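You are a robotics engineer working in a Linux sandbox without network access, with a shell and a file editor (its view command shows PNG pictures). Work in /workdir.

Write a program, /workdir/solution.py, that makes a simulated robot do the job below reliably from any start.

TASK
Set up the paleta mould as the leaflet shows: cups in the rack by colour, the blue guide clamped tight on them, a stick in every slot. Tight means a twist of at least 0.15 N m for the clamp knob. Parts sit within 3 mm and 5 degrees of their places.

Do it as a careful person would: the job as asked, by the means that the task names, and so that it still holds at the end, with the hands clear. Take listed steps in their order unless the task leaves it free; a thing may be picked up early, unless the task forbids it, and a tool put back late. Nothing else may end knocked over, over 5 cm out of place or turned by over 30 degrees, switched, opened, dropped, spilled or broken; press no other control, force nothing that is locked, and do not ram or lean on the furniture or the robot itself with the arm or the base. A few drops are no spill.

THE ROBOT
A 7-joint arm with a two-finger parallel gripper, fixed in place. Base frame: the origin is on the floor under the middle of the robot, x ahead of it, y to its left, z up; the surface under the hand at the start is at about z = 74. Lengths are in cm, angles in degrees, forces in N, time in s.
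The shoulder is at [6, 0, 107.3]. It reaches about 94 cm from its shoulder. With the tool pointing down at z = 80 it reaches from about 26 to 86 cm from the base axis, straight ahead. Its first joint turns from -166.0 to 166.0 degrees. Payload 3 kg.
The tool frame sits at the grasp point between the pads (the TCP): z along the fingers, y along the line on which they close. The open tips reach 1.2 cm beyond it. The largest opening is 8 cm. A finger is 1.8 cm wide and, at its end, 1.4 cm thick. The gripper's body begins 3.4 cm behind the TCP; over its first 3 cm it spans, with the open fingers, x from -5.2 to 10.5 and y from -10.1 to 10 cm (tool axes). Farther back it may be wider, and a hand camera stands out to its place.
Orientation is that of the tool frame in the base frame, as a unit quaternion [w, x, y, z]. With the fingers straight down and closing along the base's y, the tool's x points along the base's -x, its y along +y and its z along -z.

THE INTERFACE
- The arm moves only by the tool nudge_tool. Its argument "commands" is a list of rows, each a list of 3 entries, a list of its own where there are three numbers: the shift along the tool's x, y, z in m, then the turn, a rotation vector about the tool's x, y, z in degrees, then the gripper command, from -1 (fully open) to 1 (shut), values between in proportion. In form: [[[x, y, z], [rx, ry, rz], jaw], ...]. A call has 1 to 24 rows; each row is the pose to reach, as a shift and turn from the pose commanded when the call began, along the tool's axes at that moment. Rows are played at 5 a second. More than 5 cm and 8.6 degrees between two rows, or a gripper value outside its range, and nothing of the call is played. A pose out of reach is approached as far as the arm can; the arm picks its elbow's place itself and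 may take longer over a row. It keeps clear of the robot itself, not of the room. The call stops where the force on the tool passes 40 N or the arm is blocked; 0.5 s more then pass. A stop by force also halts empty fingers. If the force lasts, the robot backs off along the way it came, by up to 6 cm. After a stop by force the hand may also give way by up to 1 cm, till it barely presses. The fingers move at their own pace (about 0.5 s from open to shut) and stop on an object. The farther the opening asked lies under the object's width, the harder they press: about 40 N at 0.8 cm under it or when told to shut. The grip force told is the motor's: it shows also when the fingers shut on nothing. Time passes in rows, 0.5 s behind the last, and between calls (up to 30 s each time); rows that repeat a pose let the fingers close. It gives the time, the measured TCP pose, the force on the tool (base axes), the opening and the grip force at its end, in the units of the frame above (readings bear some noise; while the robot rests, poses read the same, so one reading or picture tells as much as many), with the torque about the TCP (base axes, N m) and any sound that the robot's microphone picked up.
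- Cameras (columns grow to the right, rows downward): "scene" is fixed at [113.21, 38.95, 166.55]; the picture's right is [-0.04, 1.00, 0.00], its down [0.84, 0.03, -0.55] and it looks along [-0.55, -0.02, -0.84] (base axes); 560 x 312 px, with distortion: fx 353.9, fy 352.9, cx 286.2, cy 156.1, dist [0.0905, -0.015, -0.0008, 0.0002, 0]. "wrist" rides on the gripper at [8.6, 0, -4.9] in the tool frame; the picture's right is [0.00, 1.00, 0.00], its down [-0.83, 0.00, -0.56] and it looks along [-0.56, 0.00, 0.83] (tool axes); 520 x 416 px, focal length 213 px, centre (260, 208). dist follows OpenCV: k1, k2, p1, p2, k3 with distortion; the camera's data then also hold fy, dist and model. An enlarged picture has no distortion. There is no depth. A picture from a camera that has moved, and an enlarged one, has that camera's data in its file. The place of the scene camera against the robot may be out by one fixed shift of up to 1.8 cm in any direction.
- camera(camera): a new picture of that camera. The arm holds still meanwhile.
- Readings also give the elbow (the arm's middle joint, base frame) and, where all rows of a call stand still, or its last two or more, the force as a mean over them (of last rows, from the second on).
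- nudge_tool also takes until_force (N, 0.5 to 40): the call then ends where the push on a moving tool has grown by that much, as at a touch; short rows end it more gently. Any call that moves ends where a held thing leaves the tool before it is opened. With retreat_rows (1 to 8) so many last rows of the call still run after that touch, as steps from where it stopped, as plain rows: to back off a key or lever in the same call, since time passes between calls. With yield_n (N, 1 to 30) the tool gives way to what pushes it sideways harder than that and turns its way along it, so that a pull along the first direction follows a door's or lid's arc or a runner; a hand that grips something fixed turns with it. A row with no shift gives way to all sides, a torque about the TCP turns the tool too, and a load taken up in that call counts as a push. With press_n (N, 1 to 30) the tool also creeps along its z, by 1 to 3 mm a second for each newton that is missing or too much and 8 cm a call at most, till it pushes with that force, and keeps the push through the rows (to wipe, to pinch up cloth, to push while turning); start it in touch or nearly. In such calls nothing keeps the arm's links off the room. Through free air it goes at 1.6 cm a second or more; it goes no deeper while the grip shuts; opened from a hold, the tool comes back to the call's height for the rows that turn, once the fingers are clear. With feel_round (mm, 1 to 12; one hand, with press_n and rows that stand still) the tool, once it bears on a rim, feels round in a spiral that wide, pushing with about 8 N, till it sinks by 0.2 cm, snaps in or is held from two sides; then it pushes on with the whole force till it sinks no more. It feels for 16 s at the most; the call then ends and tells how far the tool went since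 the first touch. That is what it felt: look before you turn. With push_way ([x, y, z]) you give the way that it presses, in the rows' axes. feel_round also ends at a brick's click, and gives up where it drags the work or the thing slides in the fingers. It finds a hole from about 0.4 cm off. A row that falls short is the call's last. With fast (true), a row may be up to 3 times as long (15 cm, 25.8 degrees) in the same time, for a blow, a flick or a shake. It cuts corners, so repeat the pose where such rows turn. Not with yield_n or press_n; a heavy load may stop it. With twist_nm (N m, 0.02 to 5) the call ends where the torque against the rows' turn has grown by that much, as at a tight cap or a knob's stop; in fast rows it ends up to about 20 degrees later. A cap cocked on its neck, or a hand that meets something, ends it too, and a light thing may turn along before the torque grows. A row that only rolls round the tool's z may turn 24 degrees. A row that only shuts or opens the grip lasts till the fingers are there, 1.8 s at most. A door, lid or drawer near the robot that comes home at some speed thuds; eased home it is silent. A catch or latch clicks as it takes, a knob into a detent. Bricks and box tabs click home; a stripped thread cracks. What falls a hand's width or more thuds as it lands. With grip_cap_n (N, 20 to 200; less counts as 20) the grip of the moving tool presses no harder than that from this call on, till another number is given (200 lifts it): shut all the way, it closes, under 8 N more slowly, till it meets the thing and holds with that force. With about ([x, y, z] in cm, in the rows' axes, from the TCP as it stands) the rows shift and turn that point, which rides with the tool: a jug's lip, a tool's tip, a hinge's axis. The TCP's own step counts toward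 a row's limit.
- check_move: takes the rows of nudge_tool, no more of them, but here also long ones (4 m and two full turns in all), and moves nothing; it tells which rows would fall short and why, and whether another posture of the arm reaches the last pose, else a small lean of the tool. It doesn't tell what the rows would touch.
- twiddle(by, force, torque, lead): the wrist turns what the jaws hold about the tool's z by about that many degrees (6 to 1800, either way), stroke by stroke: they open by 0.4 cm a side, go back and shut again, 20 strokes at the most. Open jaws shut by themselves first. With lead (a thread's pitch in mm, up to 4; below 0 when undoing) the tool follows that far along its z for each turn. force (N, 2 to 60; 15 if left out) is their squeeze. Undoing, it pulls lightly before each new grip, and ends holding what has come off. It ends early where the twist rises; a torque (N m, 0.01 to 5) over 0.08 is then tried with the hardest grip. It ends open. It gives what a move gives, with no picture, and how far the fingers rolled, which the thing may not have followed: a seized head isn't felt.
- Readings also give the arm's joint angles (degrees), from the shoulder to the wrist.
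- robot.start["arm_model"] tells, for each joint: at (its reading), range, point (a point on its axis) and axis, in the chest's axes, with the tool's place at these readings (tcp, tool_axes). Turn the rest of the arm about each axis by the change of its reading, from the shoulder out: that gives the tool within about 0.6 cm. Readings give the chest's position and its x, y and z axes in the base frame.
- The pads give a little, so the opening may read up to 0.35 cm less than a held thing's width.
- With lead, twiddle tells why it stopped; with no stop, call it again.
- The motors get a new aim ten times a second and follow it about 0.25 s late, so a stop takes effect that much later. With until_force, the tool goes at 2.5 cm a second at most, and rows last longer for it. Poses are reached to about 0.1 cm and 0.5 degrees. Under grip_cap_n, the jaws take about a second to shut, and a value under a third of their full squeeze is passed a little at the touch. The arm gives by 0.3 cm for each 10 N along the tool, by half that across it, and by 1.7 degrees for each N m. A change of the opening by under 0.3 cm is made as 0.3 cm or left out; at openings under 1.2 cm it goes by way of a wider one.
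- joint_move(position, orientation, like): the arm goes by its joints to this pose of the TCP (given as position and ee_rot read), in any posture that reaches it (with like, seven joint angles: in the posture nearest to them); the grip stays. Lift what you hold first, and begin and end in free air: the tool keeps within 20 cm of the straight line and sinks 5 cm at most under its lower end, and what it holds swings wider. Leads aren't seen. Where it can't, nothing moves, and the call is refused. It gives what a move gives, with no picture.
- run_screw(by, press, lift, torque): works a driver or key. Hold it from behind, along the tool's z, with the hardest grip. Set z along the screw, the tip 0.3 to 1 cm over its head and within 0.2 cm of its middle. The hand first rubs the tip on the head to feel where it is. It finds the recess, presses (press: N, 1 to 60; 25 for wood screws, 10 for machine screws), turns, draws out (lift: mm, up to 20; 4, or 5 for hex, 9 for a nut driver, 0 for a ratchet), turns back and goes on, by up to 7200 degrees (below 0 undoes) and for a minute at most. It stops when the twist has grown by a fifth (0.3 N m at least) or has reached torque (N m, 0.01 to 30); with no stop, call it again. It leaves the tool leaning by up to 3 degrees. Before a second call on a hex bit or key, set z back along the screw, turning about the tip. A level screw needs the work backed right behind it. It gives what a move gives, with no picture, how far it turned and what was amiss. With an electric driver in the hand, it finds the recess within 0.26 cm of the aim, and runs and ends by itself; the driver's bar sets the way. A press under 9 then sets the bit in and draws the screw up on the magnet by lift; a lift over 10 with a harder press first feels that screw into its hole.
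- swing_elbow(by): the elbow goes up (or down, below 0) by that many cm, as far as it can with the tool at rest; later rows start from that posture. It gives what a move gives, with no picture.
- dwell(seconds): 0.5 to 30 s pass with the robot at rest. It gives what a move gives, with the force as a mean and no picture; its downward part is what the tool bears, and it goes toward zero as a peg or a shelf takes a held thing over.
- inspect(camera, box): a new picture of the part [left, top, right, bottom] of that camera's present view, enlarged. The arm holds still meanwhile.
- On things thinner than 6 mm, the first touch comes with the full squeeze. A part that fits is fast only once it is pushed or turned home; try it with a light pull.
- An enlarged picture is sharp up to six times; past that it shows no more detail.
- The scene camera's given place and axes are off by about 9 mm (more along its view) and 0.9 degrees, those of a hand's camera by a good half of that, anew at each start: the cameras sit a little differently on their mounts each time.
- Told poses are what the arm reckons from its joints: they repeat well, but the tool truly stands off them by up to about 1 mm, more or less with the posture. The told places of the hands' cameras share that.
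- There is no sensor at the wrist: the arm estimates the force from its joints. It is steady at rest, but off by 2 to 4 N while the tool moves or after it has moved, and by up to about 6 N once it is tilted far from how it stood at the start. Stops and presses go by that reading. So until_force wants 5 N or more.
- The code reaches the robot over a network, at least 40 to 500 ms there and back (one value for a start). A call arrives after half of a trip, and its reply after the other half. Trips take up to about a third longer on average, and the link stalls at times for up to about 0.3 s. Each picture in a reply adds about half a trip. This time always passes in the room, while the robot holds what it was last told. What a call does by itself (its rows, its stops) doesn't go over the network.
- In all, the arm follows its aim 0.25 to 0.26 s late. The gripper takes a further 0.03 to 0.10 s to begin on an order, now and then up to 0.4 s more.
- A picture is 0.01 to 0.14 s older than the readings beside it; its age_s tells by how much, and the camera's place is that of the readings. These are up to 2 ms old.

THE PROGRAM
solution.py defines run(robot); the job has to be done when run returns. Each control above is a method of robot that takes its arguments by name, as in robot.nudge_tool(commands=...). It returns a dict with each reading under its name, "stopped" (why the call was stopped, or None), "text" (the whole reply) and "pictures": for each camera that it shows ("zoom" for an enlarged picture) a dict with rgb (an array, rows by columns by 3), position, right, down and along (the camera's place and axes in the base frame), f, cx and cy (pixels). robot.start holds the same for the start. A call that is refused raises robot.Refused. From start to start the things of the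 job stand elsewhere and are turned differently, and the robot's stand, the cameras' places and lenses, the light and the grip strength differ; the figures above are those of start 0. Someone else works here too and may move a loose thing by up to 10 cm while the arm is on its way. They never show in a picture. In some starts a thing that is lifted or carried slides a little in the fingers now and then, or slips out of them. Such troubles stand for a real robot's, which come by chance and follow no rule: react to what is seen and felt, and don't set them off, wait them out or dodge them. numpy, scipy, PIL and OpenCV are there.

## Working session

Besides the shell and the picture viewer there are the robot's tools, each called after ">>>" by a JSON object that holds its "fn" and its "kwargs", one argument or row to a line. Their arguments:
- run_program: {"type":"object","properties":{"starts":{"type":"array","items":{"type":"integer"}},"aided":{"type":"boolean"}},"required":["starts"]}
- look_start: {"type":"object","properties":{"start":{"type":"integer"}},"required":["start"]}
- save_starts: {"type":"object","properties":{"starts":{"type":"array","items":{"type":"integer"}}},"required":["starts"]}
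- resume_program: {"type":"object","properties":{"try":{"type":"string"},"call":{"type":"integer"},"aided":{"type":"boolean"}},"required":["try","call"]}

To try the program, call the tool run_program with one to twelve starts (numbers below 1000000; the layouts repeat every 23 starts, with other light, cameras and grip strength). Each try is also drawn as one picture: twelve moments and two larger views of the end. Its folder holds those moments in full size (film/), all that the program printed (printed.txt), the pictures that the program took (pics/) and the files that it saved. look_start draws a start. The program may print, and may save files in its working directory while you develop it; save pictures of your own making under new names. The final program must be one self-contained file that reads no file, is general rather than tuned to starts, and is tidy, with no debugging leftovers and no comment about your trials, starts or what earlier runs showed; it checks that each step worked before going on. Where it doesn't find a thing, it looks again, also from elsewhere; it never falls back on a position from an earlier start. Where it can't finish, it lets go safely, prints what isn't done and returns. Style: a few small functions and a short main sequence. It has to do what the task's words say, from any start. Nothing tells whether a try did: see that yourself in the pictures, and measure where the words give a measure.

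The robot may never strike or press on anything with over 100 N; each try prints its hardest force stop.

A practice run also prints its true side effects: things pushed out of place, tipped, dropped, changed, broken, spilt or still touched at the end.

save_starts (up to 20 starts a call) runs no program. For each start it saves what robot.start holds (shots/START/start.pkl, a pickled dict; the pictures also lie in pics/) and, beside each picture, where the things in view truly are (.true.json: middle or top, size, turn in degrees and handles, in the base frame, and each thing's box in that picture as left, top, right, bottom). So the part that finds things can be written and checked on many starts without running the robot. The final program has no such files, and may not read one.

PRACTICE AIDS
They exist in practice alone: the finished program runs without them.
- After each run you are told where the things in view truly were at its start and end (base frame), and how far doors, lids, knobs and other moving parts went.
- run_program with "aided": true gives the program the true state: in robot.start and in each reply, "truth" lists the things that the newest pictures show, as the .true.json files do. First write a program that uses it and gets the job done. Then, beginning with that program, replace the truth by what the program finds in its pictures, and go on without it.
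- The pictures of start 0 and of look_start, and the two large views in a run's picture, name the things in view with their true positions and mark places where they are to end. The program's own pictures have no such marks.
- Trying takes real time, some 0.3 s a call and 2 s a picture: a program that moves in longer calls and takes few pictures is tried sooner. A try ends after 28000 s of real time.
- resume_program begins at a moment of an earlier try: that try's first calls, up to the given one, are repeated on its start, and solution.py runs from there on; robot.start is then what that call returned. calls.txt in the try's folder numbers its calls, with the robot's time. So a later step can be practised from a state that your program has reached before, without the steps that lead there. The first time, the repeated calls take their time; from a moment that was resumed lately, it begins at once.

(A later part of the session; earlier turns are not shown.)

```bash
cd /workdir && cat src/g_bench.py src/h_find.py src/i_plan.py
```

```text
# ---------------------------------------------------------------- the bench: what stands where, and safe ways between

class Bench:
    """What is known about the table, and moves that keep clear of it."""

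    def __init__(self, robot):
        self.arm = Arm(robot)
        self.board = self.rack = self.leaflet = self.holder = None
        self.things = []
        self.held = self.hold = None

    def all(self, kind):
        return [thing for thing in self.things if thing.kind is kind]

    def fixtures(self):
        boxes = [box(self.board, *corners) for corners in [TABLE, BOARD] + SUPPORTS] + [box(self.rack, *corners) for corners in RACK_BOXES]
        boxes.append(box(self.leaflet @ LEAFLET_FACE, (-LEAFLET_HEIGHT / 2, -LEAFLET_WIDTH / 2, -0.5),
                         (LEAFLET_HEIGHT / 2, LEAFLET_WIDTH / 2, 0.3)))
        boxes.append(box(self.leaflet, (-22, -LEAFLET_WIDTH / 2, 0), (-12, LEAFLET_WIDTH / 2, 20)))
        return boxes + [box(self.holder, *HOLDER)]

    def obstacles(self, without=None):
        return self.fixtures() + [box(thing.pose, *corners) for thing in self.things for corners in thing.kind.boxes
                                  if thing.pose is not None and thing not in (without, self.held)]

    def keep_outs(self):
        """The obstacles, and all the room into which a part may have been moved."""
        return self.obstacles() + [box(self.board, (-14, -55, 0), (30, 45, 11.5))]

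    def move_rack(self, pose):
        """Notes where the rack is now; what sits in it goes along."""
        for thing in self.things:
            if thing.done:
                thing.pose = pose @ inv(self.rack) @ thing.pose
        self.rack = pose

    def free_seats(self, thing):
        """The seats for its kind that no other thing takes up."""
        others = [inv(self.rack) @ other.pose for other in self.all(thing.kind) if other is not thing and other.pose is not None]
        return [seat for seat in thing.kind.seats if all(apart(seat, pose) > 2 for pose in others)]

    def gaps(self, poses, joints, boxes, opening=None):
        """The gaps that the hand with its load, and the arm, leave at each pose."""
        balls = hand_balls(self.arm.width if opening is None else opening)
        if self.held:
            load = self.held.kind.balls
            balls = np.concatenate([balls, np.column_stack([carry(self.held.in_hand, load[:, :3]), load[:, 3]])])
        return clearance(boxes, poses, balls), self.arm.linkage.clearance(boxes, joints)

    def route(self, goal, swing, height):
        """Three legs to the goal (up to that height, across by the joints, down), the joint angles on each and whether they reach."""
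        arm, linkage = self.arm, self.arm.linkage
        start, end = [shift(z=max(height - pose[2, 3], 0)) @ pose for pose in (arm.pose, goal)]
        up, down = [arm.pose] + between(arm.pose, start, 3), [end] + between(end, goal, 3)
        joints, reached = linkage.solve(up + [start, end] + down, np.repeat([arm.joints[2], 0, swing], [len(up), 2, len(down)]), 0.4)
        first, last = joints[len(up):len(up) + 2]
        first[6] += np.round((arm.joints[6] - first[6]) / 360) * 360
        across = np.linspace(first, last, int((np.abs(last - first) / [3, 3, 5, 5, 6, 6, 6]).max()) + 2)
        legs = up, [start] + list(linkage.poses(across)[1:-1]) + [end], down
        return legs, (joints[:len(up)], across, joints[-len(down):]), reached[len(up) + 1:].all()

    def travel(self, goal, swing=0.0):
        """Goes to a pose in free air by the lowest clear way, and arrives with the elbow at that swing."""
        arm, boxes, best = self.arm, self.keep_outs(), (-99, None)
        for height in min(arm.pose[2, 3], goal[2, 3]) + np.array([0, 2, 4, 6, 9, 12, 16, 21, 27, 34, 42]):
            legs, joints, reached = self.route(goal, swing, height)
            up, across, down = [np.array(self.gaps(*leg, boxes)).T - (1.5, 4.5) for leg in zip(legs, joints)]
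            spare = min((up - np.minimum(up[0] - 0.1, 0)).min(), across.min(), (down - np.minimum(down[-1] - 0.1, 0)).min())
            if reached and spare > best[0]:
                best = spare, legs
            if best[0] >= 0:
                break
        if best[0] < -1:
            raise Trouble("no clear way for the arm")
        for leg, elbow in zip(best[1], (None, 0.0, swing)):
            if elbow is not None:
                arm.pose_elbow(elbow)
            if apart(arm.pose, leg[-1]) > 0.25 or np.linalg.norm(rotvec(inv(arm.pose) @ leg[-1])) > 0.5:
                stop = arm.follow([pose for a, b in zip([arm.pose] + leg[1:], leg[1:]) for pose in between(a, b, 4.6, 8)])
                if stop:
                    raise Trouble(f"a move was stopped: {stop}")

    def hidden(self, view, thing):
        """Whether something else stands between the camera and a thing."""
        return distance_to(self.obstacles(thing), np.linspace(view.pose[:3, 3], thing.middle, 60)).min() < 0.7

    def bearing(self, point):
        return heading(point - self.arm.linkage.shoulder)

    def reach(self, thing):
        return np.linalg.norm((thing.middle - self.arm.linkage.shoulder)[:2])

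    def view_of(self, point, distance, yaw, lean=0.0):
        """Looks at a point with the hand camera, from as near to the wished stand as the arm can."""
        mount, stands = self.arm.mounts[0], []
        for farther, swing, tilt in itertools.product((0, 4, 9, 16), (0, 20, -20, 45, -45, 80, -80), (0, 12, -12, 26)):
            pose = downward((0, 0, 0), self.bearing(point) + yaw + swing, lean + tilt)
            pose[:3, 3] = point - carry(pose @ mount, (distance + farther) * Z)
            stands.append((farther / 4 + abs(swing) / 20 + abs(tilt) / 12, pose))
        poses = [pose for _, pose in sorted(stands, key=lambda stand: stand[0])]
        joints, reached = self.arm.linkage.solve(poses)
        hand, links = self.gaps(poses, joints, self.keep_outs())
        good = np.flatnonzero(reached & (hand > 2) & (links > 4))
        if not len(good):
            raise Trouble("no place to look from")
        self.travel(poses[good[0]])
        return self.arm.look()


# ---------------------------------------------------------------- finding everything

RACK_VIEWS = [((8, 0, 3), 28, 0, 0), ((8, -7, 3), 26, 60, 0), ((8, 7, 3), 26, -60, 0), ((6, 0, 3), 30, 0, -22)]
WIDE_VIEWS = [((14, 20, 0), 34, -50, -5), ((14, 16, 0), 34, 50, -5),
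              ((5, -28, 3), 34, 65, -5), ((5, -32, 3), 34, 0, -12), ((5, -34, 3), 34, -65, -5)]
FAR_VIEWS = [((x, y, 0), 40, yaw, -8) for x, y in ((15, -45), (20, -5), (15, 40), (-12, 25)) for yaw in (-45, 45)]
RACK_SHARE = 0.42


def tour(bench, stands):
    for point, distance, yaw, lean in stands:
        yield bench.view_of(carry(bench.board, point), distance, yaw, lean)


def first_look(bench):
    """Places the board and the leaflet roughly, by the scene camera."""
    arm = bench.arm
    for height in (116, 128):
        arm.rise(max(height - arm.pose[2, 3], 1))
        scene = arm.look("scene")
        bench.board = bench.rack = find_board(scene)
        bench.leaflet = None if bench.board is None else find_leaflet(scene, bench.board)
        if bench.leaflet is not None:
            bench.holder = bench.board @ shift(*HOLDER_PLACE)
            return scene
    raise Trouble("the board and the leaflet were not found")


def measure_guide(bench):
    """Tours the board and calibrates the hand camera on the guide; gives the guide's pose and the views."""
    arm, near = bench.arm, bench.board @ shift(*GUIDE_PLACE)
    for _ in range(3):
        dotted, guesses, views = [], [], []
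        for view in tour(bench, RACK_VIEWS + WIDE_VIEWS):
            if not views:
                balance(view, bench.board)
            views.append(view)
            guess = spot_guide(view, near) if view.sees(carry(near, DOTS)).mean() > 0.9 else None
            if guess is not None:
                dotted.append(arm.zoom(view, carry(guess, DOTS), 12))
                guesses.append(guess)
        guide = calibrate(arm, dotted, guesses, [])
        guide = None if guide is None else calibrate(arm, dotted, [guide] * len(dotted), views)
        keep('dotted', *dotted), keep('wide', *views), LOG.update(guide=guide)
        if guide is not None:
            return guide, views
    raise Trouble("the guide was not found")


def measure_fixtures(bench, scene, views):
    """Measures board, rack, holder and leaflet, and corrects the scene camera's place by them."""
    arm, rough = bench.arm, bench.board
    bench.board = fit(views, rough, fixed(BOARD_EDGES, "warm"), (2, 2, 0, 0, 0, 2), (3, 1.5, 0.8, 0.4, 0.2))[0]
    bench.holder = fit(views, bench.board @ shift(*HOLDER_PLACE), fixed(HOLDER_EDGES), (1, 1, 0, 0, 0, 2), (0.8, 0.4, 0.2))[0]
    bench.rack, share = find_rack(views[:len(RACK_VIEWS)], bench.board)
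    if share < RACK_SHARE:
        measure_rack(bench)
    arm.skew["scene"] = inv(scene.told) @ bench.board @ inv(rough) @ scene.pose
    rack_edges, now = carry(inv(bench.board) @ bench.rack, RACK_EDGES), arm.look("scene")
    seen, _ = fit([now, arm.zoom(now, carry(bench.rack, RACK_EDGES), 20)], bench.board,
                  lambda view, pose: [(BOARD_EDGES, "warm"), (rack_edges, "any")], (2, 2, 3, 1, 1, 1), (1.5, 1, 0.5, 0.3, 0.2))
    arm.skew["scene"] = inv(now.told) @ bench.board @ inv(seen) @ now.pose
    bench.leaflet = fit([scene] + views[-3:], bench.board @ inv(rough) @ bench.leaflet, fixed(LEAFLET_EDGES),
                        (2, 2, 0, 0, 0, 4), (2.5, 1.5, 0.8, 0.4))[0]
    keep('scene', scene)
    note('board', pz(bench.board), 'rack', pz(inv(bench.board) @ bench.rack), share, 'skew', pz(arm.skew['wrist']), 'leaflet', pz(inv(bench.board) @ bench.leaflet), 'holder', pz(inv(bench.board) @ bench.holder))


def covered(bench):
    return any(guide.done for guide in bench.all(GUIDE))


def measure_rack(bench):
    """Finds the rack anew, from several sides."""
    views = list(tour(bench, RACK_VIEWS))
    pose, share = (find_covered_rack if covered(bench) else find_rack)(views, bench.rack)
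    keep('racks', *views)
    note('RACK', share, pz(inv(bench.rack) @ pose))
    if share < RACK_SHARE - 0.1:
        raise Trouble("the rack was not found")
    bench.move_rack(pose)


def sight_rack(bench, spots=()):
    """Whether the rack is still in its place, as seen from where the hand is; measures it closely at the spots."""
    view, shape = bench.arm.look(), covered_rack_shape if covered(bench) else rack_shape
    pose, share = fit([view], bench.rack, shape, (0.3, 0.3, 0, 0, 0, 0.5), (0.6, 0.4, 0.25, 0.15, 0.1))
    note('sight', share, pz(inv(bench.rack) @ pose)[[0, 1, 5]])
    if share < RACK_SHARE - 0.07 or apart(pose, bench.rack) > 0.4:
        return False
    if spots:
        close = [bench.arm.zoom(view, carry(bench.rack, points), 15) for points in spots]
        pose, _ = fit(close, bench.rack, shape, (0.15, 0.15, 0, 0, 0, 0.3), (0.3, 0.2, 0.12, 0.08))
        note('close', pz(inv(bench.rack) @ pose)[[0, 1, 5]])
        bench.move_rack(pose)
    return True


def seek(bench, thing, views, middle, half, ruled_out=()):
    """Puts a thing where the views show it best, if they do."""
    thing.pose, kind = None, thing.kind
    boxes = bench.obstacles()
    others = [other.pose for other in bench.all(kind) if other.pose is not None]
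    taken = [box(other, *kind.boxes[0]) for other in others] + list(ruled_out)
    if kind in (GUIDE, STICK):
        supports = [box(bench.board, *corners) for corners in SUPPORTS if kind is STICK]
        fits = search_flat(views, thing, taken + supports, level(middle, heading(bench.rack[:3, 0])), half)
    else:
        floors = boxes[:2] + [box(bench.rack, *RACK_BOXES[1]), box(bench.holder, *HOLDER)]
        floors += [box(guide.pose, *GUIDE.boxes[0]) for guide in bench.all(GUIDE) if guide.pose is not None]
        fits = search(views, thing, floors, boxes[2:] + taken, middle, half)
    fits = [(score, pose) for score, pose in fits
            if clearance(boxes, [shift(z=-0.6) @ pose], kind.balls)[0] < 0 < distance_to(taken, carry(pose, kind.middle))
            and all(kind.depth(carry(inv(other) @ pose, kind.inside)).max() < 0.2 for other in others)]
    for seat in bench.free_seats(thing):
        if np.abs(carry(bench.rack, seat[:3, 3]) - middle)[:2].max() < half:
            score, pose = settle(views, thing.seated, bench.rack @ seat, (0.15, 0.15, 0.5, 1, 1, 1))
            fits.append((score + 0.05, pose))
    score, pose = max(fits, key=lambda found: found[0], default=(0.0, None))
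    note('seek', thing.material, half, score, None if pose is None else pz(inv(bench.rack) @ pose))
    if score > kind.least:
        thing.pose = pose
    return thing.pose is not None


def read_pockets(bench):
    """Measures the sticks that stand in the holder; a stick that was thought to be there and is not counts as astray."""
    middle, points = carry(bench.holder, 7 * Z), carry(bench.holder, [(x, y, z) for x, y in POCKETS for z in (3, STICK_LENGTH)])
    square = (heading(bench.holder[:3, 0]) - bench.bearing(middle) + 90) % 180 - 90
    views = [bench.arm.zoom(bench.view_of(middle, 24, square + yaw, 5), points, 12) for yaw in (-70, -25, 25, 70)]
    poses = []
    for x, y in POCKETS:
        fits = [fit(views, bench.holder @ shift(x, y) @ turn(y=lean), Thing(STICK, "any").shape, (0.1, 0.1, 0.05, 1.5, 1.5, 1),
                    (0.4, 0.25, 0.15, 0.1, 0.07), shift(z=1.5)) for lean in (-1.5, 0, 1.5)]
        pose, share = max(fits, key=lambda found: found[1])
        note('pocket', share, pz(inv(bench.holder @ shift(x, y)) @ pose))
        if share > 0.35:
            poses.append(pose)
    keep('pockets', *views)
    for stick in sorted(bench.all(STICK), key=lambda stick: stick.astray):
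        if stick.astray or (not stick.done and stick.pose[2, 2] > 0.9):
            poses.sort(key=lambda pose: 0 if stick.astray else -apart(pose, stick.pose))
            stick.sure = bool(poses) and (stick.astray or apart(poses[-1], stick.pose) < 1)
            stick.pose, stick.astray = poses.pop() if stick.sure else stick.pose, not stick.sure


def inspect_round(bench, thing, ruled_out):
    """Looks at a thing's place from three sides and follows it if it is near by; True once it is measured."""
    for attempt in range(3):
        pose, middle, wide, close = thing.pose, thing.middle, [], []
        for yaw, lean in ((-55, 0), (0, -25), (55, 0)):
            wide.append(bench.view_of(middle, 22, yaw, lean))
            close.append(bench.arm.zoom(wide[-1], middle + 1.25 * (carry(pose, thing.kind.corners) - middle), 12))
        keep('located', *close), keep('around', *wide)
        if seek(bench, thing, close, middle, 7, ruled_out) and np.linalg.norm(thing.middle - middle) < 1.5:
            return True
        if thing.pose is None and attempt:
            ruled_out.append(box(pose, thing.kind.low, thing.kind.high))
        if not seek(bench, thing, wide, middle, 20, ruled_out):
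            break
    return False


def locate(bench, thing):
    """Finds a thing from close by: where it was last, else anywhere on the table."""
    if thing.kind is STICK and (thing.pose is None or apart(thing.pose, bench.holder) < 22):
        read_pockets(bench)
        if thing.sure:
            return
    thing.astray, ruled_out = True, []
    for stands in (None, RACK_VIEWS[1:3] + WIDE_VIEWS, FAR_VIEWS):
        if stands:
            views = list(tour(bench, stands)) + [bench.arm.look("scene")]
            seek(bench, thing, views, carry(bench.board, (8, 0, 0)), 62, ruled_out)
        if thing.pose is not None and inspect_round(bench, thing, ruled_out):
            thing.sure, thing.astray = True, False
            return
    thing.pose = None
    raise Trouble(f"a {thing.name} was not found")


def survey(bench):
    """Finds the fixtures and lists the loose parts."""
    scene = first_look(bench)
    guide, views = measure_guide(bench)
    measure_fixtures(bench, scene, views)
    bench.things = [Thing(GUIDE, "blue", guide)] + [Thing(STICK, "stick", bench.holder @ shift(x, y)) for x, y in POCKETS]
    bench.things[0].sure = True
    note('guide', pz(inv(bench.rack) @ guide))
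    for thing in [Thing(CUP, colour) for colour in 2 * COLOURS] + [Thing(KNOB, "knob") for _ in STUDS]:
        bench.things.append(thing)
        seen, middle = (views[-3:], (5, -33, 0)) if thing.kind is CUP else (views[:-3], (15, 18, 0))
        thing.astray = not seek(bench, thing, seen, carry(bench.board, middle), 32)
        thing.sure = thing.kind is CUP and not thing.astray and thing.pose[2, 2] > 0.9
    take_stock(bench)
    checkpoint(bench, 'survey')


def take_stock(bench, wanted=None):
    """Finds whatever has strayed, and the wanted thing if its pose is not sure."""
    for thing in bench.things:
        if thing.astray or (thing is wanted and not thing.sure):
            locate(bench, thing)


# ---------------------------------------------------------------- choosing holds

Step = namedtuple("Step", "cost hold tool stop seat swing", defaults=(None, None, 0.0))
REGRIP_COST = 2.5


def strain(bench, thing, tools, width, swing=0.0):
    """What it costs to hold a thing with the tool at each pose; infinite where the arm can't, or would touch.

    For a stick the fingertips may graze the ground.
    """
    costs, boxes = np.full(len(tools), np.inf), bench.obstacles(thing)
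    tools = shift(z=0.35 * (thing.kind is STICK)) @ tools
    live = np.flatnonzero((tools[:, 2, 2] < -0.4) & (np.abs(tools[:, 2, 1]) < 0.15) & bench.arm.linkage.spans(tools))
    if not len(live):
        return costs
    boxes = [one for one in boxes if distance_to([one], tools[live, :3, 3]).min() < 45]
    near = [one for one in boxes if distance_to([one], tools[live, :3, 3]).min() < 20]
    gap = clearance(near, tools[live], hand_balls(width + 2 * MARGIN))
    live, gap = live[gap > 0.12], gap[gap > 0.12]
    if len(live):
        joints, reached = bench.arm.linkage.solve(tools[live], swing)
        room = bench.arm.linkage.clearance(boxes, joints)
        cost = (2 * np.exp(-gap / 0.3) + 2 * np.exp(-room / 1.5) + 2 * (1 + tools[live, 2, 2]) + 0.5 * ramp(joints[:, 3], 55, 31)
                + ramp(np.abs(joints[:, 6] + 45), 100, 150))
        costs[live] = np.where(reached & (room > 1.2), cost, np.inf)
    return costs


def hold_costs(bench, thing, poses, holds):
    """For each pose of a thing and each hold, the least cost and the tool's pose, over the thing's like sides."""
    tools = np.asarray(poses)[:, None, None] @ np.array(thing.kind.likes) @ np.array([hold.pose for hold in holds])[:, None]
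    costs, widths = np.empty(tools.shape[:3]), np.array([hold.width for hold in holds])
    for width in set(widths):
        some = tools[:, widths == width]
        costs[:, widths == width] = strain(bench, thing, some.reshape(-1, 4, 4), width).reshape(some.shape[:3])
    best = costs.argmin(2)[..., None, None, None]
    return costs.min(2) + [hold.cost for hold in holds], np.take_along_axis(tools, best, 2)[:, :, 0]


def free_spot(bench, thing):
    """The middle of the emptiest level patch within easy reach."""
    boxes = bench.obstacles(thing)
    points = carry(bench.board, grid(np.arange(-20, 30, 2.0), np.arange(-50, 50, 2.0), [0.0]).reshape(-1, 3))
    heights = ground(boxes, points[:, None] + ring(6, 6, 0, 6, 8))
    points[:, 2] = heights[:, 0]
    reach = np.linalg.norm((points - bench.arm.linkage.shoulder)[:, :2], axis=1)
    merit = np.minimum(distance_to(boxes[2:], points + 5 * Z), 18) - 0.5 * np.maximum(np.abs(reach - 62) - 6, 0)
    merit -= 0.02 * np.linalg.norm(points - thing.middle, axis=1)
    return points[np.where((np.ptp(heights, axis=1) < 0.1) & (heights[:, 0] > 0), merit, -99).argmax()]


def stops_for(bench, thing, high=True):
    """Poses in which a thing may be set down for a new hold; a knob has room to be turned over on the guide."""
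    spots = [free_spot(bench, thing)]
    if thing.kind is KNOB and high and covered(bench):
        spots += [carry(bench.rack, (0, y, GUIDE_TOP)) for y in (-7.0, 7.0)]
    return [level(spot, bench.bearing(spot) + yaw) @ rest for spot in spots for rest in thing.kind.rests[:2 + (thing.kind is CUP)]
            for yaw in np.arange(0, 360 / thing.kind.sides if rest[2, 2] > 0.5 else 360, 45)]


def plan(bench, thing, seats, direct=False):
    """The cheapest first step toward one of the seats, or None where no hold reaches the thing."""
    holds, stops = thing.kind.holds, [bench.rack @ seat for seat in seats]
    (here,), (tools,) = hold_costs(bench, thing, [thing.pose], holds)
    at_release = [hold._replace(pose=shift(z=hold.drop) @ hold.pose, cost=hold.cost if hold.final else np.inf) for hold in holds]
    onward = there = hold_costs(bench, thing, stops, at_release)[0]
    if not direct and (here + there).min() > REGRIP_COST and np.isfinite(here).any():
        stops += stops_for(bench, thing)
        costs = hold_costs(bench, thing, stops[len(seats):], holds)[0]
        for _ in range(4):
            onward = np.vstack([there, costs + (costs + onward.min(0)).min(1)[:, None] + REGRIP_COST])
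    stop, hold = np.unravel_index((here + onward).argmin(), onward.shape)
    cost = here[hold] + onward[stop, hold]
    return Step(cost, holds[hold], tools[hold], stops[stop], seats[stop] if stop < len(seats) else None) if np.isfinite(cost) else None


def pinches(thing, yaw):
    """The nearest points at which fingers that close across that yaw meet two sides of a thing: each with width and slant."""
    frame = level(thing.middle, yaw)
    for corners, _ in thing.kind.bodies:
        corners = carry(inv(frame) @ thing.pose, corners)
        faces = ConvexHull(corners).equations
        sides = faces[faces[:, 1] > 0], faces[faces[:, 1] <= 0] * (1, -1, 1, 1)
        for z in corners[:, 2].max() - np.array([0.2, 0.5, 0.9, 1.4]):
            found = []
            for x in np.arange(corners[:, 0].min() + 0.2, 0.6, 0.3):
                depths = [-(side @ (x, 0, z, 1)) / np.maximum(side[:, 1], 1e-6) for side in sides]
                slant = max(angle(side[depth.argmin(), :3], Y) for side, depth in zip(sides, depths))
                left, right = depths[0].min(), depths[1].min()
                if slant < 27 and 1.2 < left + right < 8 - 2 * MARGIN:
                    found.append((carry(frame, (x, (left - right) / 2, z)), left + right, slant))
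            yield from found[:3]


def plan_fetch(bench, thing):
    """A pinch with the very fingertips and the arm stretched out, for a thing that no proper hold reaches; or None."""
    tools, doubts, widths, steps = [], [], [], []
    for yaw in bench.bearing(thing.middle) + np.array([0, 7, -7, 15, -15, 25, -25, 37, -37, 50, -50, 70, -70]):
        stances = [(downward((0, 0, 0), yaw + 180, -lean) @ shift(-x, 0, -z), doubt) for lean in (0, 10, 18, 22, 26, 29, 32, 36, 40, 45)
                   for x, z, doubt in ((0, 0.2, 0), (0.2, 0.6, 0.4), (-0.4, 0.9, 1), (0.1, 0.9, 1), (0.6, 0.9, 1.5))]
        for (point, width, slant), (stance, doubt) in itertools.product(pinches(thing, yaw), stances):
            tools.append(shift(*point) @ stance)
            doubts.append(doubt + slant / 15 + 0.3 * np.linalg.norm(point - thing.middle))
            widths.append(round(2 * width + 0.3) / 2)
    tools, doubts, widths = np.array(tools), np.array(doubts), np.array(widths)
    for swings in ((0,), (-30, 30), (-60, 60)):
        for swing, width in itertools.product(swings, set(widths)):
            some = tools[widths == width]
            costs = strain(bench, thing, some, width, swing) + doubts[widths == width]
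            tool = some[costs.argmin()]
            steps += [Step(costs.min(), Hold(inv(thing.pose) @ tool, width, 0), tool, swing=swing)] * int(np.isfinite(costs.min()))
        if steps:
            return min(steps, key=lambda step: step.cost)
    return None


def at_its_turn(bench, thing):
    """The bench as it will stand when a cup or a knob is needed."""
    later = copy.copy(bench)
    later.things = [other for other in bench.things if other is thing or other.kind in (KNOB, STICK)]
    guide = bench.all(GUIDE)[0].pose if thing.kind is CUP else bench.rack @ GUIDE.seats[0]
    later.things.append(Thing(GUIDE, "blue", guide))
    return later


def sweeps(bench, thing, cup, way, length):
    """Steps in which a cup is set down behind a thing, to push it so far along that heading."""
    (here,), (tools,) = hold_costs(bench, cup, [cup.pose], CUP.holds)
    frame, boxes = level(thing.middle, way), bench.obstacles(thing)
    walls = np.pad(np.linspace(*np.split(CUP.corners, 2), 30).reshape(-1, 3), ((0, 0), (0, 1)))
    back, _, foot = carry(inv(frame) @ thing.pose, thing.kind.corners).min(0)
    for side, (heel, lean) in itertools.product((0, 0.9, -0.9, 1.6, -1.6), ((0, 0), (0, 15), (0, 30), (15, 0), (-15, 0), (25, 0), (-25, 0))):
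        start = frame @ shift(back - 0.5 - lean / 20, side, foot + 0.4 + abs(heel) / 27) @ turn(heel, lean) @ shift(x=-0.9)
        end = shift(*frame[:3, 0] * (length + 0.5)) @ start
        path = between(start, end, 2) + [start]
        if min(clearance(boxes, shift(*frame[:3, 1] * miss) @ path, walls).min() for miss in (-0.4, 0.4)) > 0.2:
            costs = here + hold_costs(bench, cup, [start, end], CUP.holds)[0].sum(0) + abs(side) + (abs(heel) + lean) / 30
            yield Step(costs.min(), CUP.holds[costs.argmin()], tools[costs.argmin()], start), end[:3, 3] - start[:3, 3]


def fetch_costs(bench, thing):
    """What it costs to fetch a thing now, and at its turn."""
    steps = plan_fetch(bench, thing), plan_fetch(at_its_turn(bench, thing), thing)
    return [step.cost if step else np.inf for step in steps]


def plan_rake(bench, thing, cup, limit):
    """A push with a cup that leaves a thing where fetching it costs less than the limit: a step and a shift, or None."""
    moved, trial, boxes, pushes = copy.copy(thing), copy.copy(bench), bench.obstacles(thing), []
    trial.things = [moved if other is thing else other for other in bench.things]
    for way, length in itertools.product(heading(bench.board[:3, 0]) + np.arange(84, 277, 8), (2, 3.5, 6, 9, 13, 18)):
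        moved.pose = shift(*carry(turn(z=way), length * X)) @ thing.pose
        if clearance(boxes, shift(z=0.3) @ between(thing.pose, moved.pose, 1), thing.kind.balls).min() > -0.1:
            cost = min(fetch_costs(trial, moved))
            if cost < limit:
                pushes += [(2 * cost + push.cost + length / 8, push, travel) for push, travel in sweeps(bench, thing, cup, way, length)]
    pushes = [push for push in pushes if np.isfinite(push[0])]
    return min(pushes, key=lambda push: push[0])[1:] if pushes else None


def easiest(bench, poses):
    """Of these poses of the held thing and their likes, the one that the tool brings it to most easily, or None."""
    poses = [pose @ like for pose in poses for like in bench.held.kind.likes]
    costs = strain(bench, bench.held, np.array(poses) @ inv(bench.held.in_hand), bench.arm.width)
    return poses[costs.argmin()] if np.isfinite(costs.min()) else None
```

```bash
cd /workdir && cat src/j_handle.py src/k_steps.py; cat dev/dbg.py dev/t7.py
```

```text
# ---------------------------------------------------------------- picking up and setting down

def close_up(bench, thing, view=None):
    """An enlarged picture of a thing from where the hand is."""
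    view = view or bench.arm.look()
    pose = bench.arm.pose @ thing.in_hand if thing is bench.held else thing.pose
    return bench.arm.zoom(view, carry(pose, thing.kind.corners), 22)


def check_round(bench, thing):
    """Looks at a thing and its neighbours once more, and fails if one of them has moved."""
    view = bench.arm.look()
    for other in bench.all(CUP) + bench.all(KNOB):
        if not other.done and other is not thing and other.pose is not None and np.linalg.norm(other.middle - thing.middle) < 16:
            score = agreement([view], other, other.pose)
            if score is not None and score < 0.3 and not bench.hidden(view, other):
                note('BYSTANDER', other.name, score)
                other.astray = True
    close = close_up(bench, thing, view)
    score, pose = settle([close], thing, thing.pose, (0.7, 0.7, 0.03, 0, 0, 10))
    keep('hovers', close)
    note('hover', thing.name, round(score, 2), pz(inv(thing.pose) @ pose))
    if score > thing.kind.least + 0.15:
        thing.pose = pose
    elif score < thing.kind.least - 0.2 or apart(pose, thing.pose) > 0.5:
        thing.astray = True
    if any(other.astray for other in bench.things):
        raise Trouble("something has moved")


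def holding(bench):
    return bench.held is not None and bench.arm.width > max(bench.hold.width - 1.2, bench.hold.width / 3)


def check_load(bench):
    """Measures how the held thing sits in the fingers."""
    arm, thing = bench.arm, bench.held
    if not holding(bench):
        raise Trouble(f"the {thing.name} is not in the hand")
    if thing.kind is STICK:
        return
    view, fits, pads = close_up(bench, thing), [], level(arm.pose[:3, 3], heading(arm.pose[:3, 1]) - 90)
    slips = ((0, 0, 0.3), (0, 0, 0.7), (0.9, 0, 0.7), (0, 12, 0.7), (0, -12, 0.7), (1.8, 0, 0.7), (0, 28, 0.7), (0, -28, 0.7))
    for sideways, (slide, swing, reach) in itertools.product((0.5 * (thing.kind is GUIDE), 0.5), slips):
        guess = shift(z=-slide) @ arm.pose @ turn(y=swing) @ thing.in_hand
        pose, share = fit([view], guess, thing.shape, (sideways, 0.03, 0.5, 1, 6, 1), (reach, 0.35, 0.22, 0.15, 0.1), inv(guess) @ pads)
        fits.append((share - 0.2 * sideways, agreement([view], thing, pose) or 0.0, pose))
        share, score, pose = max(fits, key=lambda found: found[0] + 0.4 * found[1])
        if len(fits) > 1 and score > thing.kind.least and share > 0.4:
            break
    keep('loads', view)
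    note('load', thing.name, score, share, pz(inv(arm.pose) @ pose @ inv(thing.in_hand)), arm.width)
    if score < thing.kind.least - 0.15:
        raise Trouble(f"the {thing.name} sits askew in the hand")
    thing.in_hand = inv(arm.pose) @ pose


def height_over(thing, tool):
    """How far the tool has to rise for its fingertips to be well over the thing."""
    return max(carry(thing.pose, thing.kind.corners)[:, 2].max() - tool[2, 3], 0) + 3.5


def descend(arm, tool, force, beyond=0.12):
    """Goes straight down to a pose and a little beyond, slowly at the end, till a touch; gives how far short it ended."""
    start, near = shift(z=max(arm.pose[2, 3] - tool[2, 3] - 0.3, 0.5)) @ tool, shift(z=0.5) @ tool
    arm.line(start)
    way = between(start, near, 0.3) + between(near, shift(z=-beyond) @ tool, 0.11)
    stop = arm.follow(way + way[-1:], until_force=force)
    note('lower', bool(stop), pz(inv(tool) @ arm.pose), arm.force)
    return arm.pose[2, 3] - tool[2, 3]


def pick_up(bench, thing, step):
    arm, hold = bench.arm, step.hold
    thing.pose = step.tool @ inv(hold.pose)
    arm.jaws(hold.width + 2 * MARGIN)
    bench.travel(shift(z=height_over(thing, step.tool)) @ step.tool, step.swing)
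    if thing.kind is not STICK or hold.drop:
        check_round(bench, thing)
    tool, thing.sure = thing.pose @ hold.pose, False
    if step.swing:
        arm.pose_elbow(step.swing, 2)
    room = arm.linkage.clearance(bench.obstacles(thing), arm.linkage.solve([tool], arm.joints[2])[0])[0]
    note('links', arm.joints, room)
    if room < 0.7:
        raise Trouble(f"the arm has no room at the {thing.name}")
    if descend(arm, tool, 8, 0.3) > 0.5 if hold.drop else descend(arm, tool, 12, 0) > 0.4:
        raise Trouble(f"the fingers met something at the {thing.name}")
    arm.jaws(0, grip_cap_n=thing.kind.grip)
    note('grip', arm.width, pz(inv(tool) @ arm.pose), arm.joints)
    bench.held, bench.hold = thing, hold
    thing.in_hand = inv(shift(z=arm.pose[2, 3] - tool[2, 3]) @ tool) @ thing.pose
    if not holding(bench) or arm.width > hold.width + 0.8:
        bench.held = None
        raise Trouble(f"the {thing.name} was missed")
    arm.rise(3.5, 1.0)
    check_load(bench)


def bring_over(bench, pose, height):
    """Carries the held thing to a height over the pose and measures the hold there; gives the like pose it chose."""
    pose = easiest(bench, [pose])
    if pose is None:
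        raise Trouble(f"the {bench.held.name} sits badly in the hand")
    bench.travel(shift(z=height) @ pose @ inv(bench.held.in_hand))
    check_load(bench)
    return pose


def lower(bench, pose, force=9):
    """Lowers the held thing straight onto a pose; gives how far short it ended."""
    short = descend(bench.arm, pose @ inv(bench.held.in_hand), force)
    if not holding(bench):
        raise Trouble(f"the {bench.held.name} slipped out")
    return short


def let_go(bench):
    arm, thing = bench.arm, bench.held
    thing.pose, bench.held = arm.pose @ thing.in_hand, None
    arm.jaws(arm.width + 2 * MARGIN + 0.1)
    arm.rise(height_over(thing, arm.pose), 2.0)


def set_down(bench, pose):
    thing = bench.held
    pose = bring_over(bench, pose, 3)
    lower(bench, pose)
    let_go(bench)
    score, thing.pose = settle([close_up(bench, thing)], thing, pose, (0.7, 0.7, 0.03, 0, 0, 10))
    note('down', round(score, 2), pz(inv(pose) @ thing.pose))
    thing.sure = thing.kind is CUP and score > 0.85


def put_aside(bench):
    """Sets the held thing down on a free spot, in whatever way it can."""
    thing = bench.held
    pose = easiest(bench, stops_for(bench, thing, high=False))
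    if pose is None:
        spot = free_spot(bench, thing)
        pose = downward(spot, bench.bearing(spot)) @ thing.in_hand
        pose = shift(z=max(spot[2] - carry(pose, thing.kind.corners)[:, 2].min(), 1.4)) @ pose
    bench.travel(shift(z=4) @ pose @ inv(thing.in_hand))
    lower(bench, shift(z=-0.5) @ pose)
    let_go(bench)


def recover(bench):
    """Frees the hand after a step that went wrong."""
    arm, thing = bench.arm, bench.held
    if holding(bench):
        try:
            put_aside(bench)
        except Trouble:
            if holding(bench):
                raise
    if bench.held:
        thing.pose, thing.astray, bench.held = arm.pose @ thing.in_hand, True, None
        thing.pose = shift(z=min(ground(bench.obstacles(thing), thing.middle) + 2 - thing.middle[2], 0)) @ thing.pose
        for other in bench.all(CUP) + bench.all(KNOB):
            other.sure = False
    elif arm.opening < 1:
        arm.jaws(arm.width + 2 * MARGIN)
    if arm.pose[2, 3] < BOARD_HEIGHT + 16:
        arm.rise(4)


def sits(bench, thing, seat):
    """Whether a thing is home in that seat."""
    offset, middle = inv(bench.rack @ seat) @ thing.pose, thing.seated.kind.middle
    miss = carry(offset, middle) - middle
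    return np.abs(miss).max() < 0.4 and miss[2] < 0.2 and angle(offset[:3, 2], Z) < 5


def seats_for(bench, thing):
    """The free seats in which a thing belongs."""
    return [seat for seat in bench.free_seats(thing)
            if thing.kind is not CUP or seat[1, 3] == COLUMNS[COLOURS.index(thing.material)]]


def persist(attempt, bench, thing, *arguments):
    """Repeats an attempt at a thing till it is done, and frees the hand after each mishap."""
    reason = f"the {thing.name} could not be brought to its place"
    for _ in range(14):
        try:
            take_stock(bench, thing)
            if attempt(bench, thing, *arguments):
                return
        except Trouble as trouble:
            reason = str(trouble)
            note('TROUBLE', reason, pz(inv(bench.rack) @ bench.arm.pose), bench.arm.width)
            recover(bench)
    raise Trouble(reason)


def install(bench, thing, put_in):
    """Takes a thing one step toward its seat; True once it is seen to be home."""
    seats = seats_for(bench, thing)
    thing.seat = next((seat for seat in seats if sits(bench, thing, seat)), None)
    if thing.done:
        return True
    step = plan(bench, thing, seats) or plan_fetch(bench, thing)
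    if step is None:
        thing.sure = False
        raise Trouble(f"the {thing.name} is out of reach")
    note('plan', thing.name, round(step.cost, 2), pz(inv(bench.rack) @ thing.pose), 'hold', pz(step.hold.pose), step.hold.width, 'stop', step.stop is None or pz(inv(bench.rack) @ step.stop))
    pick_up(bench, thing, step)
    if step.seat is not None:
        put_in(bench, step.seat)
    elif step.stop is not None:
        set_down(bench, step.stop)
    else:
        put_aside(bench)
    return False


def easiest_cup(bench, cups):
    steps = [plan(bench, cup, seats_for(bench, cup), direct=True) for cup in cups]
    return cups[np.argmin([step.cost if step else 99 for step in steps])]


def rake(bench, thing, limit):
    """Pushes a far thing to a better place with a cup, and puts the cup back; False where no push would help."""
    arm, cup = bench.arm, easiest_cup(bench, [cup for cup in bench.all(CUP) if cup is not thing])
    take_stock(bench, cup)
    home, found = cup.pose, plan_rake(bench, thing, cup, limit)
    if found is None:
        return False
    step, travel = found
    note('RAKE', thing.name, step.cost, pz(inv(bench.board) @ thing.pose), pz(inv(bench.board) @ step.stop), travel @ bench.board[:3, :3])
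    pick_up(bench, cup, step)
    thing.sure = False
    if lower(bench, bring_over(bench, step.stop, 4)) > 0.5:
        raise Trouble(f"the cup met something at the {thing.name}")
    arm.line(shift(*travel) @ arm.pose, 0.4, until_force=7)
    thing.pose = shift(*travel) @ thing.pose
    arm.rise(4)
    check_load(bench)
    set_down(bench, home)
    return True


def bring_near(bench, thing):
    """Takes a far thing one step nearer; True once it can be got at when its turn comes, or nothing more helps."""
    proper = plan(at_its_turn(bench, thing), thing, seats_for(bench, thing))
    if proper and (thing.kind is CUP or bench.reach(thing) < 82):
        return True
    now, later = fetch_costs(bench, thing)
    note('FAR', thing.name, pz(inv(bench.board) @ thing.pose), now, later, proper and proper.cost)
    if not proper and min(now, later) > 3.3 and rake(bench, thing, min(now, later) - 0.6):
        return False
    if now >= (2 if proper else later + 1):
        return True
    pick_up(bench, thing, plan_fetch(bench, thing))
    put_aside(bench)
    return False


# ---------------------------------------------------------------- the leaflet's steps

def approach(bench, seat, height, spots=()):
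    """Carries the held thing over a seat and measures hold and rack there; gives the seat, turned as suits the hand."""
    seat = inv(bench.rack) @ bring_over(bench, bench.rack @ seat, height)
    if not sight_rack(bench, spots):
        measure_rack(bench)
        seat = inv(bench.rack) @ bring_over(bench, bench.rack @ seat, height)
    return seat


def feed(bench, seat, slack, step):
    """Lowers the held thing into a seat, trying round about where it catches."""
    for dx, dy in ((0, 0), (0, 0), (1, 0), (-1, 0), (0, 1), (0, -1), (1, 1), (-1, -1), (1, -1), (-1, 1)):
        if lower(bench, bench.rack @ seat @ shift(dx * step, dy * step)) < slack:
            return
        bench.arm.rise(1.5)
        check_load(bench)
    give_up(bench)


def give_up(bench):
    """Ends a try at a seat; the next one starts with the rack measured anew."""
    measure_rack(bench)
    raise Trouble(f"the {bench.held.name} would not go into its place")


def release(bench, seat):
    """Lets go at a seat and measures how the thing sits there."""
    thing = bench.held
    let_go(bench)
    shown, view = thing.seated, bench.arm.look()
    view = bench.arm.zoom(view, carry(bench.rack @ seat, shown.kind.corners), 22)
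    score, thing.pose = settle([view], shown, bench.rack @ seat, (0.15, 0.15, 0.4, 1, 1, 2), (0.5, 0.3, 0.2, 0.12))
    thing.sure = score > thing.kind.least and sits(bench, thing, seat)
    keep('placed', view)
    note('seated', thing.name, thing.sure, round(score, 2), pz(inv(bench.rack @ seat) @ thing.pose))


def seat_cup(bench, seat):
    seat = approach(bench, seat, 10)
    feed(bench, seat, 1.0, 0.3)
    release(bench, seat)


def gather(bench):
    """Brings what lies too far away within reach, while the rack is still empty."""
    for thing in sorted(bench.all(KNOB) + bench.all(CUP), key=bench.reach):
        if thing.kind is KNOB or bench.reach(thing) > 78:
            persist(bring_near, bench, thing)
    checkpoint(bench, 'gather')


def fill_rack(bench):
    while cups := [cup for cup in bench.all(CUP) if not cup.done]:
        persist(install, bench, easiest_cup(bench, cups), seat_cup)
    checkpoint(bench, 'cups')


def seat_guide(bench, seat):
    seat = approach(bench, seat, 13, [outline(5, 1.1, BLOCK_TOP, 0, y) for y in STUDS])
    bench.arm.line(shift(z=3.2) @ bench.rack @ seat @ inv(bench.held.in_hand))
    check_load(bench)
    feed(bench, seat, 0.3, 0.15)
    release(bench, seat)


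def fit_guide(bench):
    persist(install, bench, bench.all(GUIDE)[0], seat_guide)
    checkpoint(bench, 'guide')


def round_stud(seat):
    """The guide's end at a knob's seat, as a spot to look at."""
    return [outline(3.4, 3.0, GUIDE_TOP, 0, 0.85 * seat[1, 3])]


def seat_knob(bench, seat):
    """Sets the knob on a stud; where it catches on the stud's end, the hand feels round for the hole."""
    arm, knob = bench.arm, bench.held
    seat = approach(bench, seat, 2.5, round_stud(seat))
    for spiral in (2, 2, 3, 4):
        goal = bench.rack @ seat
        if lower(bench, goal, 6) > 0.35:
            arm.follow([arm.pose] * 3, press_n=8, feel_round=spiral, push_way=(-arm.pose[2, :3]).tolist())
            note('felt', pz(inv(goal) @ arm.pose @ knob.in_hand))
        if holding(bench) and (arm.pose @ knob.in_hand)[2, 3] - goal[2, 3] < 0.35:
            return release(bench, seat)
        arm.rise(1.8)
        check_load(bench)
        sight_rack(bench, round_stud(seat))
    give_up(bench)


def knob_height(bench, knob):
    """How far over the guide the knob stands on its stud."""
    view, down = close_up(bench, knob), bench.rack @ shift(z=GUIDE_TOP - THREAD_START) @ knob.seat
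    fits = [fit([view], shift(z=z) @ down, knob.shape, (0.03, 0.03, 0.4, 0, 0, 0), (0.3, 0.2, 0.1)) for z in (0, 0.3, 0.6)]
    knob.pose, share = max(fits, key=lambda found: found[1])
    keep('knobs', view)
    note('knob height', knob.pose[2, 3] - down[2, 3], share)
    return knob.pose[2, 3] - down[2, 3]


def screw(arm, by):
    """Turns what is between the fingers along the thread and rolls the open hand back; True once the twist is that of a tight knob."""
    start = arm.pose
    reply = arm.note(arm.robot.twiddle(by=by, lead=np.sign(by) * 1.0, torque=KNOB_TWIST * (1 if by > 0 else 2)))
    note('twiddle', reply['stopped'], reply['fingers rolled'], reply['t'], arm.pose[:3, 3], arm.joints)
    arm.jaws(2.8 + 2 * MARGIN)
    arm.line(shift(z=arm.pose[2, 3] - start[2, 3]) @ start)
    return "torque asked for" in (reply["stopped"] or "")


def tighten(bench, knob):
    """Screws a knob down till it is tight and bears on the guide; one that binds higher up is eased and tried again."""
    arm = bench.arm
    for _ in range(4):
        arm.jaws(2.8 + 2 * MARGIN)
        for _ in range(2):
            bench.travel(downward(knob.middle + 5 * Z, bench.bearing(knob.middle)))
            if sight_rack(bench, round_stud(knob.seat)):
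                break
            measure_rack(bench)
        top = (*carry(bench.rack, knob.seat[:3, 3])[:2], knob.pose[2, 3] + 1.65)
        if apart(arm.pose, shift(*top)) < 6 and descend(arm, downward(top, bench.bearing(knob.middle)), 12, 0) < 0.4:
            tight = any(screw(arm, 540) for _ in range(8))
            if tight and knob_height(bench, knob) < 0.25:
                arm.rise(5)
                return
            for _ in range(3 * tight):
                screw(arm, -120)
        arm.rise(5)
    raise Trouble("a knob would not screw down tight")


def clamp_guide(bench):
    for knob in bench.all(KNOB):
        persist(install, bench, knob, seat_knob)
        tighten(bench, knob)
    checkpoint(bench, 'knobs')


def find_tip(view, in_hand):
    """The held stick's pose, by where its wood ends against the guide."""
    pose = view.tool @ in_hand
    end = carry(in_hand, STICK.corners[view.project(carry(pose, STICK.corners))[:, 1].argmin()]) * (1, 0, 1)
    swings = np.arange(-30, 30.1, 0.25)
    wood = view.sample(view.tint("wood"), np.array([carry(view.tool @ turn(y=swing), end) for swing in swings]))
    drop = np.correlate(np.pad(wood, 16, "edge"), np.r_[np.full(16, 1 / 16), 0, np.full(6, -1 / 6), np.zeros(10)])
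    pose = view.tool @ turn(y=swings[(drop - 0.01 * np.abs(swings)).argmax()]) @ in_hand
    return fit([view], pose, lambda view, pose: [(silhouette(view, pose, STICK.corners), "warm")],
               (0.1, 0.1, 0.1, 1, 1, 0.3), (0.3, 0.2, 0.12, 0.08), inv(pose) @ view.tool)


def sight_stick(bench, slot):
    """Measures the held stick's tip and the slot under it in the same picture."""
    arm, stick = bench.arm, bench.held
    check_load(bench)
    points = np.concatenate([carry(bench.rack @ slot, ring(3, 3, 0, 0)), carry(arm.pose @ stick.in_hand, [-4 * Z, 5 * Z])])
    view = arm.zoom(arm.look(), points)
    rack, marked = fit([view], bench.rack, covered_rack_shape, (0.15, 0.15, 0, 0, 0, 0.1), (0.3, 0.15, 0.1))
    pose, share = find_tip(view, stick.in_hand)
    note('sight stick', marked, pz(inv(bench.rack) @ rack)[:2], share, pz(inv(stick.in_hand) @ inv(arm.pose) @ pose), 'tip', carry(inv(rack @ slot), pose[:3, 3]))
    keep('tips', view)
    bench.move_rack(rack)
    stick.in_hand = inv(arm.pose) @ pose


def seat_stick(bench, seat):
    arm, stick, drop = bench.arm, bench.held, bench.hold.drop
    seat = shift(z=-drop) @ approach(bench, shift(z=drop) @ seat, GUIDE_TOP - STICK_SEAT - drop + 2)
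    slot = shift(z=GUIDE_TOP - STICK_SEAT) @ seat
    for dx in 0.08 * np.array([0, 0, 1, -1, 2, -2, 3, -3, 4, -4, 5, -5]):
        for _ in range(4):
            sight_stick(bench, slot)
            miss = carry(inv(bench.rack @ slot @ shift(dx)) @ arm.pose, stick.in_hand[:3, 3])
            if abs(miss[0]) < 0.04 and abs(miss[1]) < 0.15 and miss[2] < 1.2:
                break
            arm.line(bench.rack @ slot @ shift(dx, 0, 0.8) @ inv(stick.in_hand))
        if lower(bench, bench.rack @ seat @ shift(dx, 0, drop), 6) < 1.5:
            return release(bench, seat)
        arm.rise(1)
    give_up(bench)


def set_sticks(bench):
    for stick in bench.all(STICK):
        if not stick.done:
            persist(install, bench, stick, seat_stick)
    checkpoint(bench, 'sticks')


def pz(P): return np.r_[P[:3,3],rotvec(P)].round(2)
OUT, START, LOG, BLOB = [], [], {}, None
def note(*a):
    if OUT:
        print('[%d]' % OUT[1].n, *[round(float(x), 2) if isinstance(x, (float, np.floating)) else x for x in a], file=OUT[0], flush=True)
def keep(name, *views):
    LOG.setdefault(name, []).extend(dict({k: x for k, x in v.__dict__.items() if k not in ('arm', 'tints')}, n=OUT[1].n, held=(B[0].held.kind.name, B[0].held.material, B[0].held.in_hand) if B[0].held else None) for v in views)

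ROUTINE = ('stopped', 't', 'position', 'force', 'mean force', 'wrist_torque', 'width', 'grip_force', 'fingers rolled', 'strokes', 'pictures', 'text', 'truth', 'chest', 'elbow', 'joint', 'ee_rot', 'taken', 'stops so far', 'hardest press')
class Counted:
    def __init__(self, robot): self.r, self.n, self.truth, self.truths, self.joints = robot, 0, None, [(0, robot.start.get('truth') or [])], []
    def __getattr__(self, k):
        f = getattr(self.r, k)
        if not callable(f) or k == 'Refused': return f
        def g(**kw):
            self.n += 1
            r = f(**kw)
            if r.get('truth') and k in ('inspect', 'camera'): self.truth = r['truth']; self.truths.append((self.n, r['truth']))
            if 'joint angles' in r: self.joints.append((self.n, k, r['t'], r['position'], r['joint angles'], r['elbow'], r['width']))
            extra = {x: r[x] for x in r if not x.startswith(ROUTINE) and 'times; it has' not in x and not (k == 'swing_elbow' and 'out of reach' in x)}
            stop = r.get('stopped')
            if extra or (stop and 'as was asked' not in stop and 'twist at' not in stop): note('  !', k, 't=%.1f' % r.get('t', 0), stop and stop[:90], str(extra)[:200], r.get('position'), r.get('joint angles'), r.get('width'))
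            return r
        return g

def dump(bench):
    import pickle
    arm = bench.arm
    pickle.dump(dict(LOG, truths=OUT[1].truths, joints=OUT[1].joints, skew=arm.skew, gain=arm.gain, mounts=arm.mounts, rack=bench.rack, board=getattr(bench, 'board', None), leaflet=bench.leaflet, holder=bench.holder,
                     things=[(t.kind.name, t.material, t.pose, t.done) for t in bench.things]), open('log.pkl', 'wb'))

B = []
def debug_run(robot, job):
    import traceback, time, resource
    np.set_printoptions(suppress=True, linewidth=200, precision=2)
    robot = Counted(robot)
    OUT[:] = [open('out.txt', 'w'), robot]
    START[:] = [robot.start]
    LOG.clear()
    bench = restore(robot, BLOB) if BLOB and robot.start.get('t', 1) > 0 else Bench(robot)
    B[:] = [bench]
    try:
        job(bench)
        note('END cpu', time.process_time(), 'MB', resource.getrusage(resource.RUSAGE_SELF).ru_maxrss // 1024)
    except Exception as e:
        note(traceback.format_exc())
        print('EXC', repr(e)[:150])
    finally:
        dump(bench)

def checkpoint(bench, name):
    import pickle
    arm = bench.arm
    pickle.dump(dict(n=OUT[1].n, start={k: v for k, v in START[0].items() if k != 'pictures'},
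                     arm={k: v for k, v in arm.__dict__.items() if k not in ('robot', 'linkage')},
                     bench={k: v for k, v in bench.__dict__.items() if k not in ('arm', 'things', 'views', 'log', 'held', 'hold')},
                     things=[dict(t.__dict__, kind=t.kind.name) for t in bench.things]), open(name + '.cp', 'wb'))
    note('CHECKPOINT', name)

def restore(robot, blob):
    import pickle, base64
    D = pickle.loads(base64.b64decode(blob))
    START[:] = [D['start']]
    kinds = {k.name: k for k in (CUP, KNOB, GUIDE, STICK)}
    arm = Arm.__new__(Arm); arm.__dict__.update(D['arm']); arm.robot = robot; arm.linkage = Linkage(D['start'])
    bench = Bench.__new__(Bench); bench.board = D['bench']['rack']; bench.__dict__.update(D['bench']); bench.arm, bench.held, bench.hold, bench.views = arm, None, None, []
    bench.things = []
    for d in D['things']:
        t = Thing(kinds[d['kind']], d['material']); old = d.pop('done', None); t.__dict__.update(d, kind=kinds[d['kind']]); bench.things.append(t)
        if t.kind is STICK: t.material = 'stick'
        if old: t.seat = min(t.kind.seats, key=lambda s: apart(bench.rack @ s, t.pose))
    robot.n = D['n']
    return bench

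def job(bench):
    if not bench.things:
        survey(bench)
    if not any(t.done for t in bench.things): gather(bench)
    fill_rack(bench)
    if not bench.things[0].done: fit_guide(bench)
    if not all(t.done for t in bench.all(KNOB)): clamp_guide(bench)
    set_sticks(bench)
    bench.arm.rise(12)

def run(robot):
    debug_run(robot, job)
```

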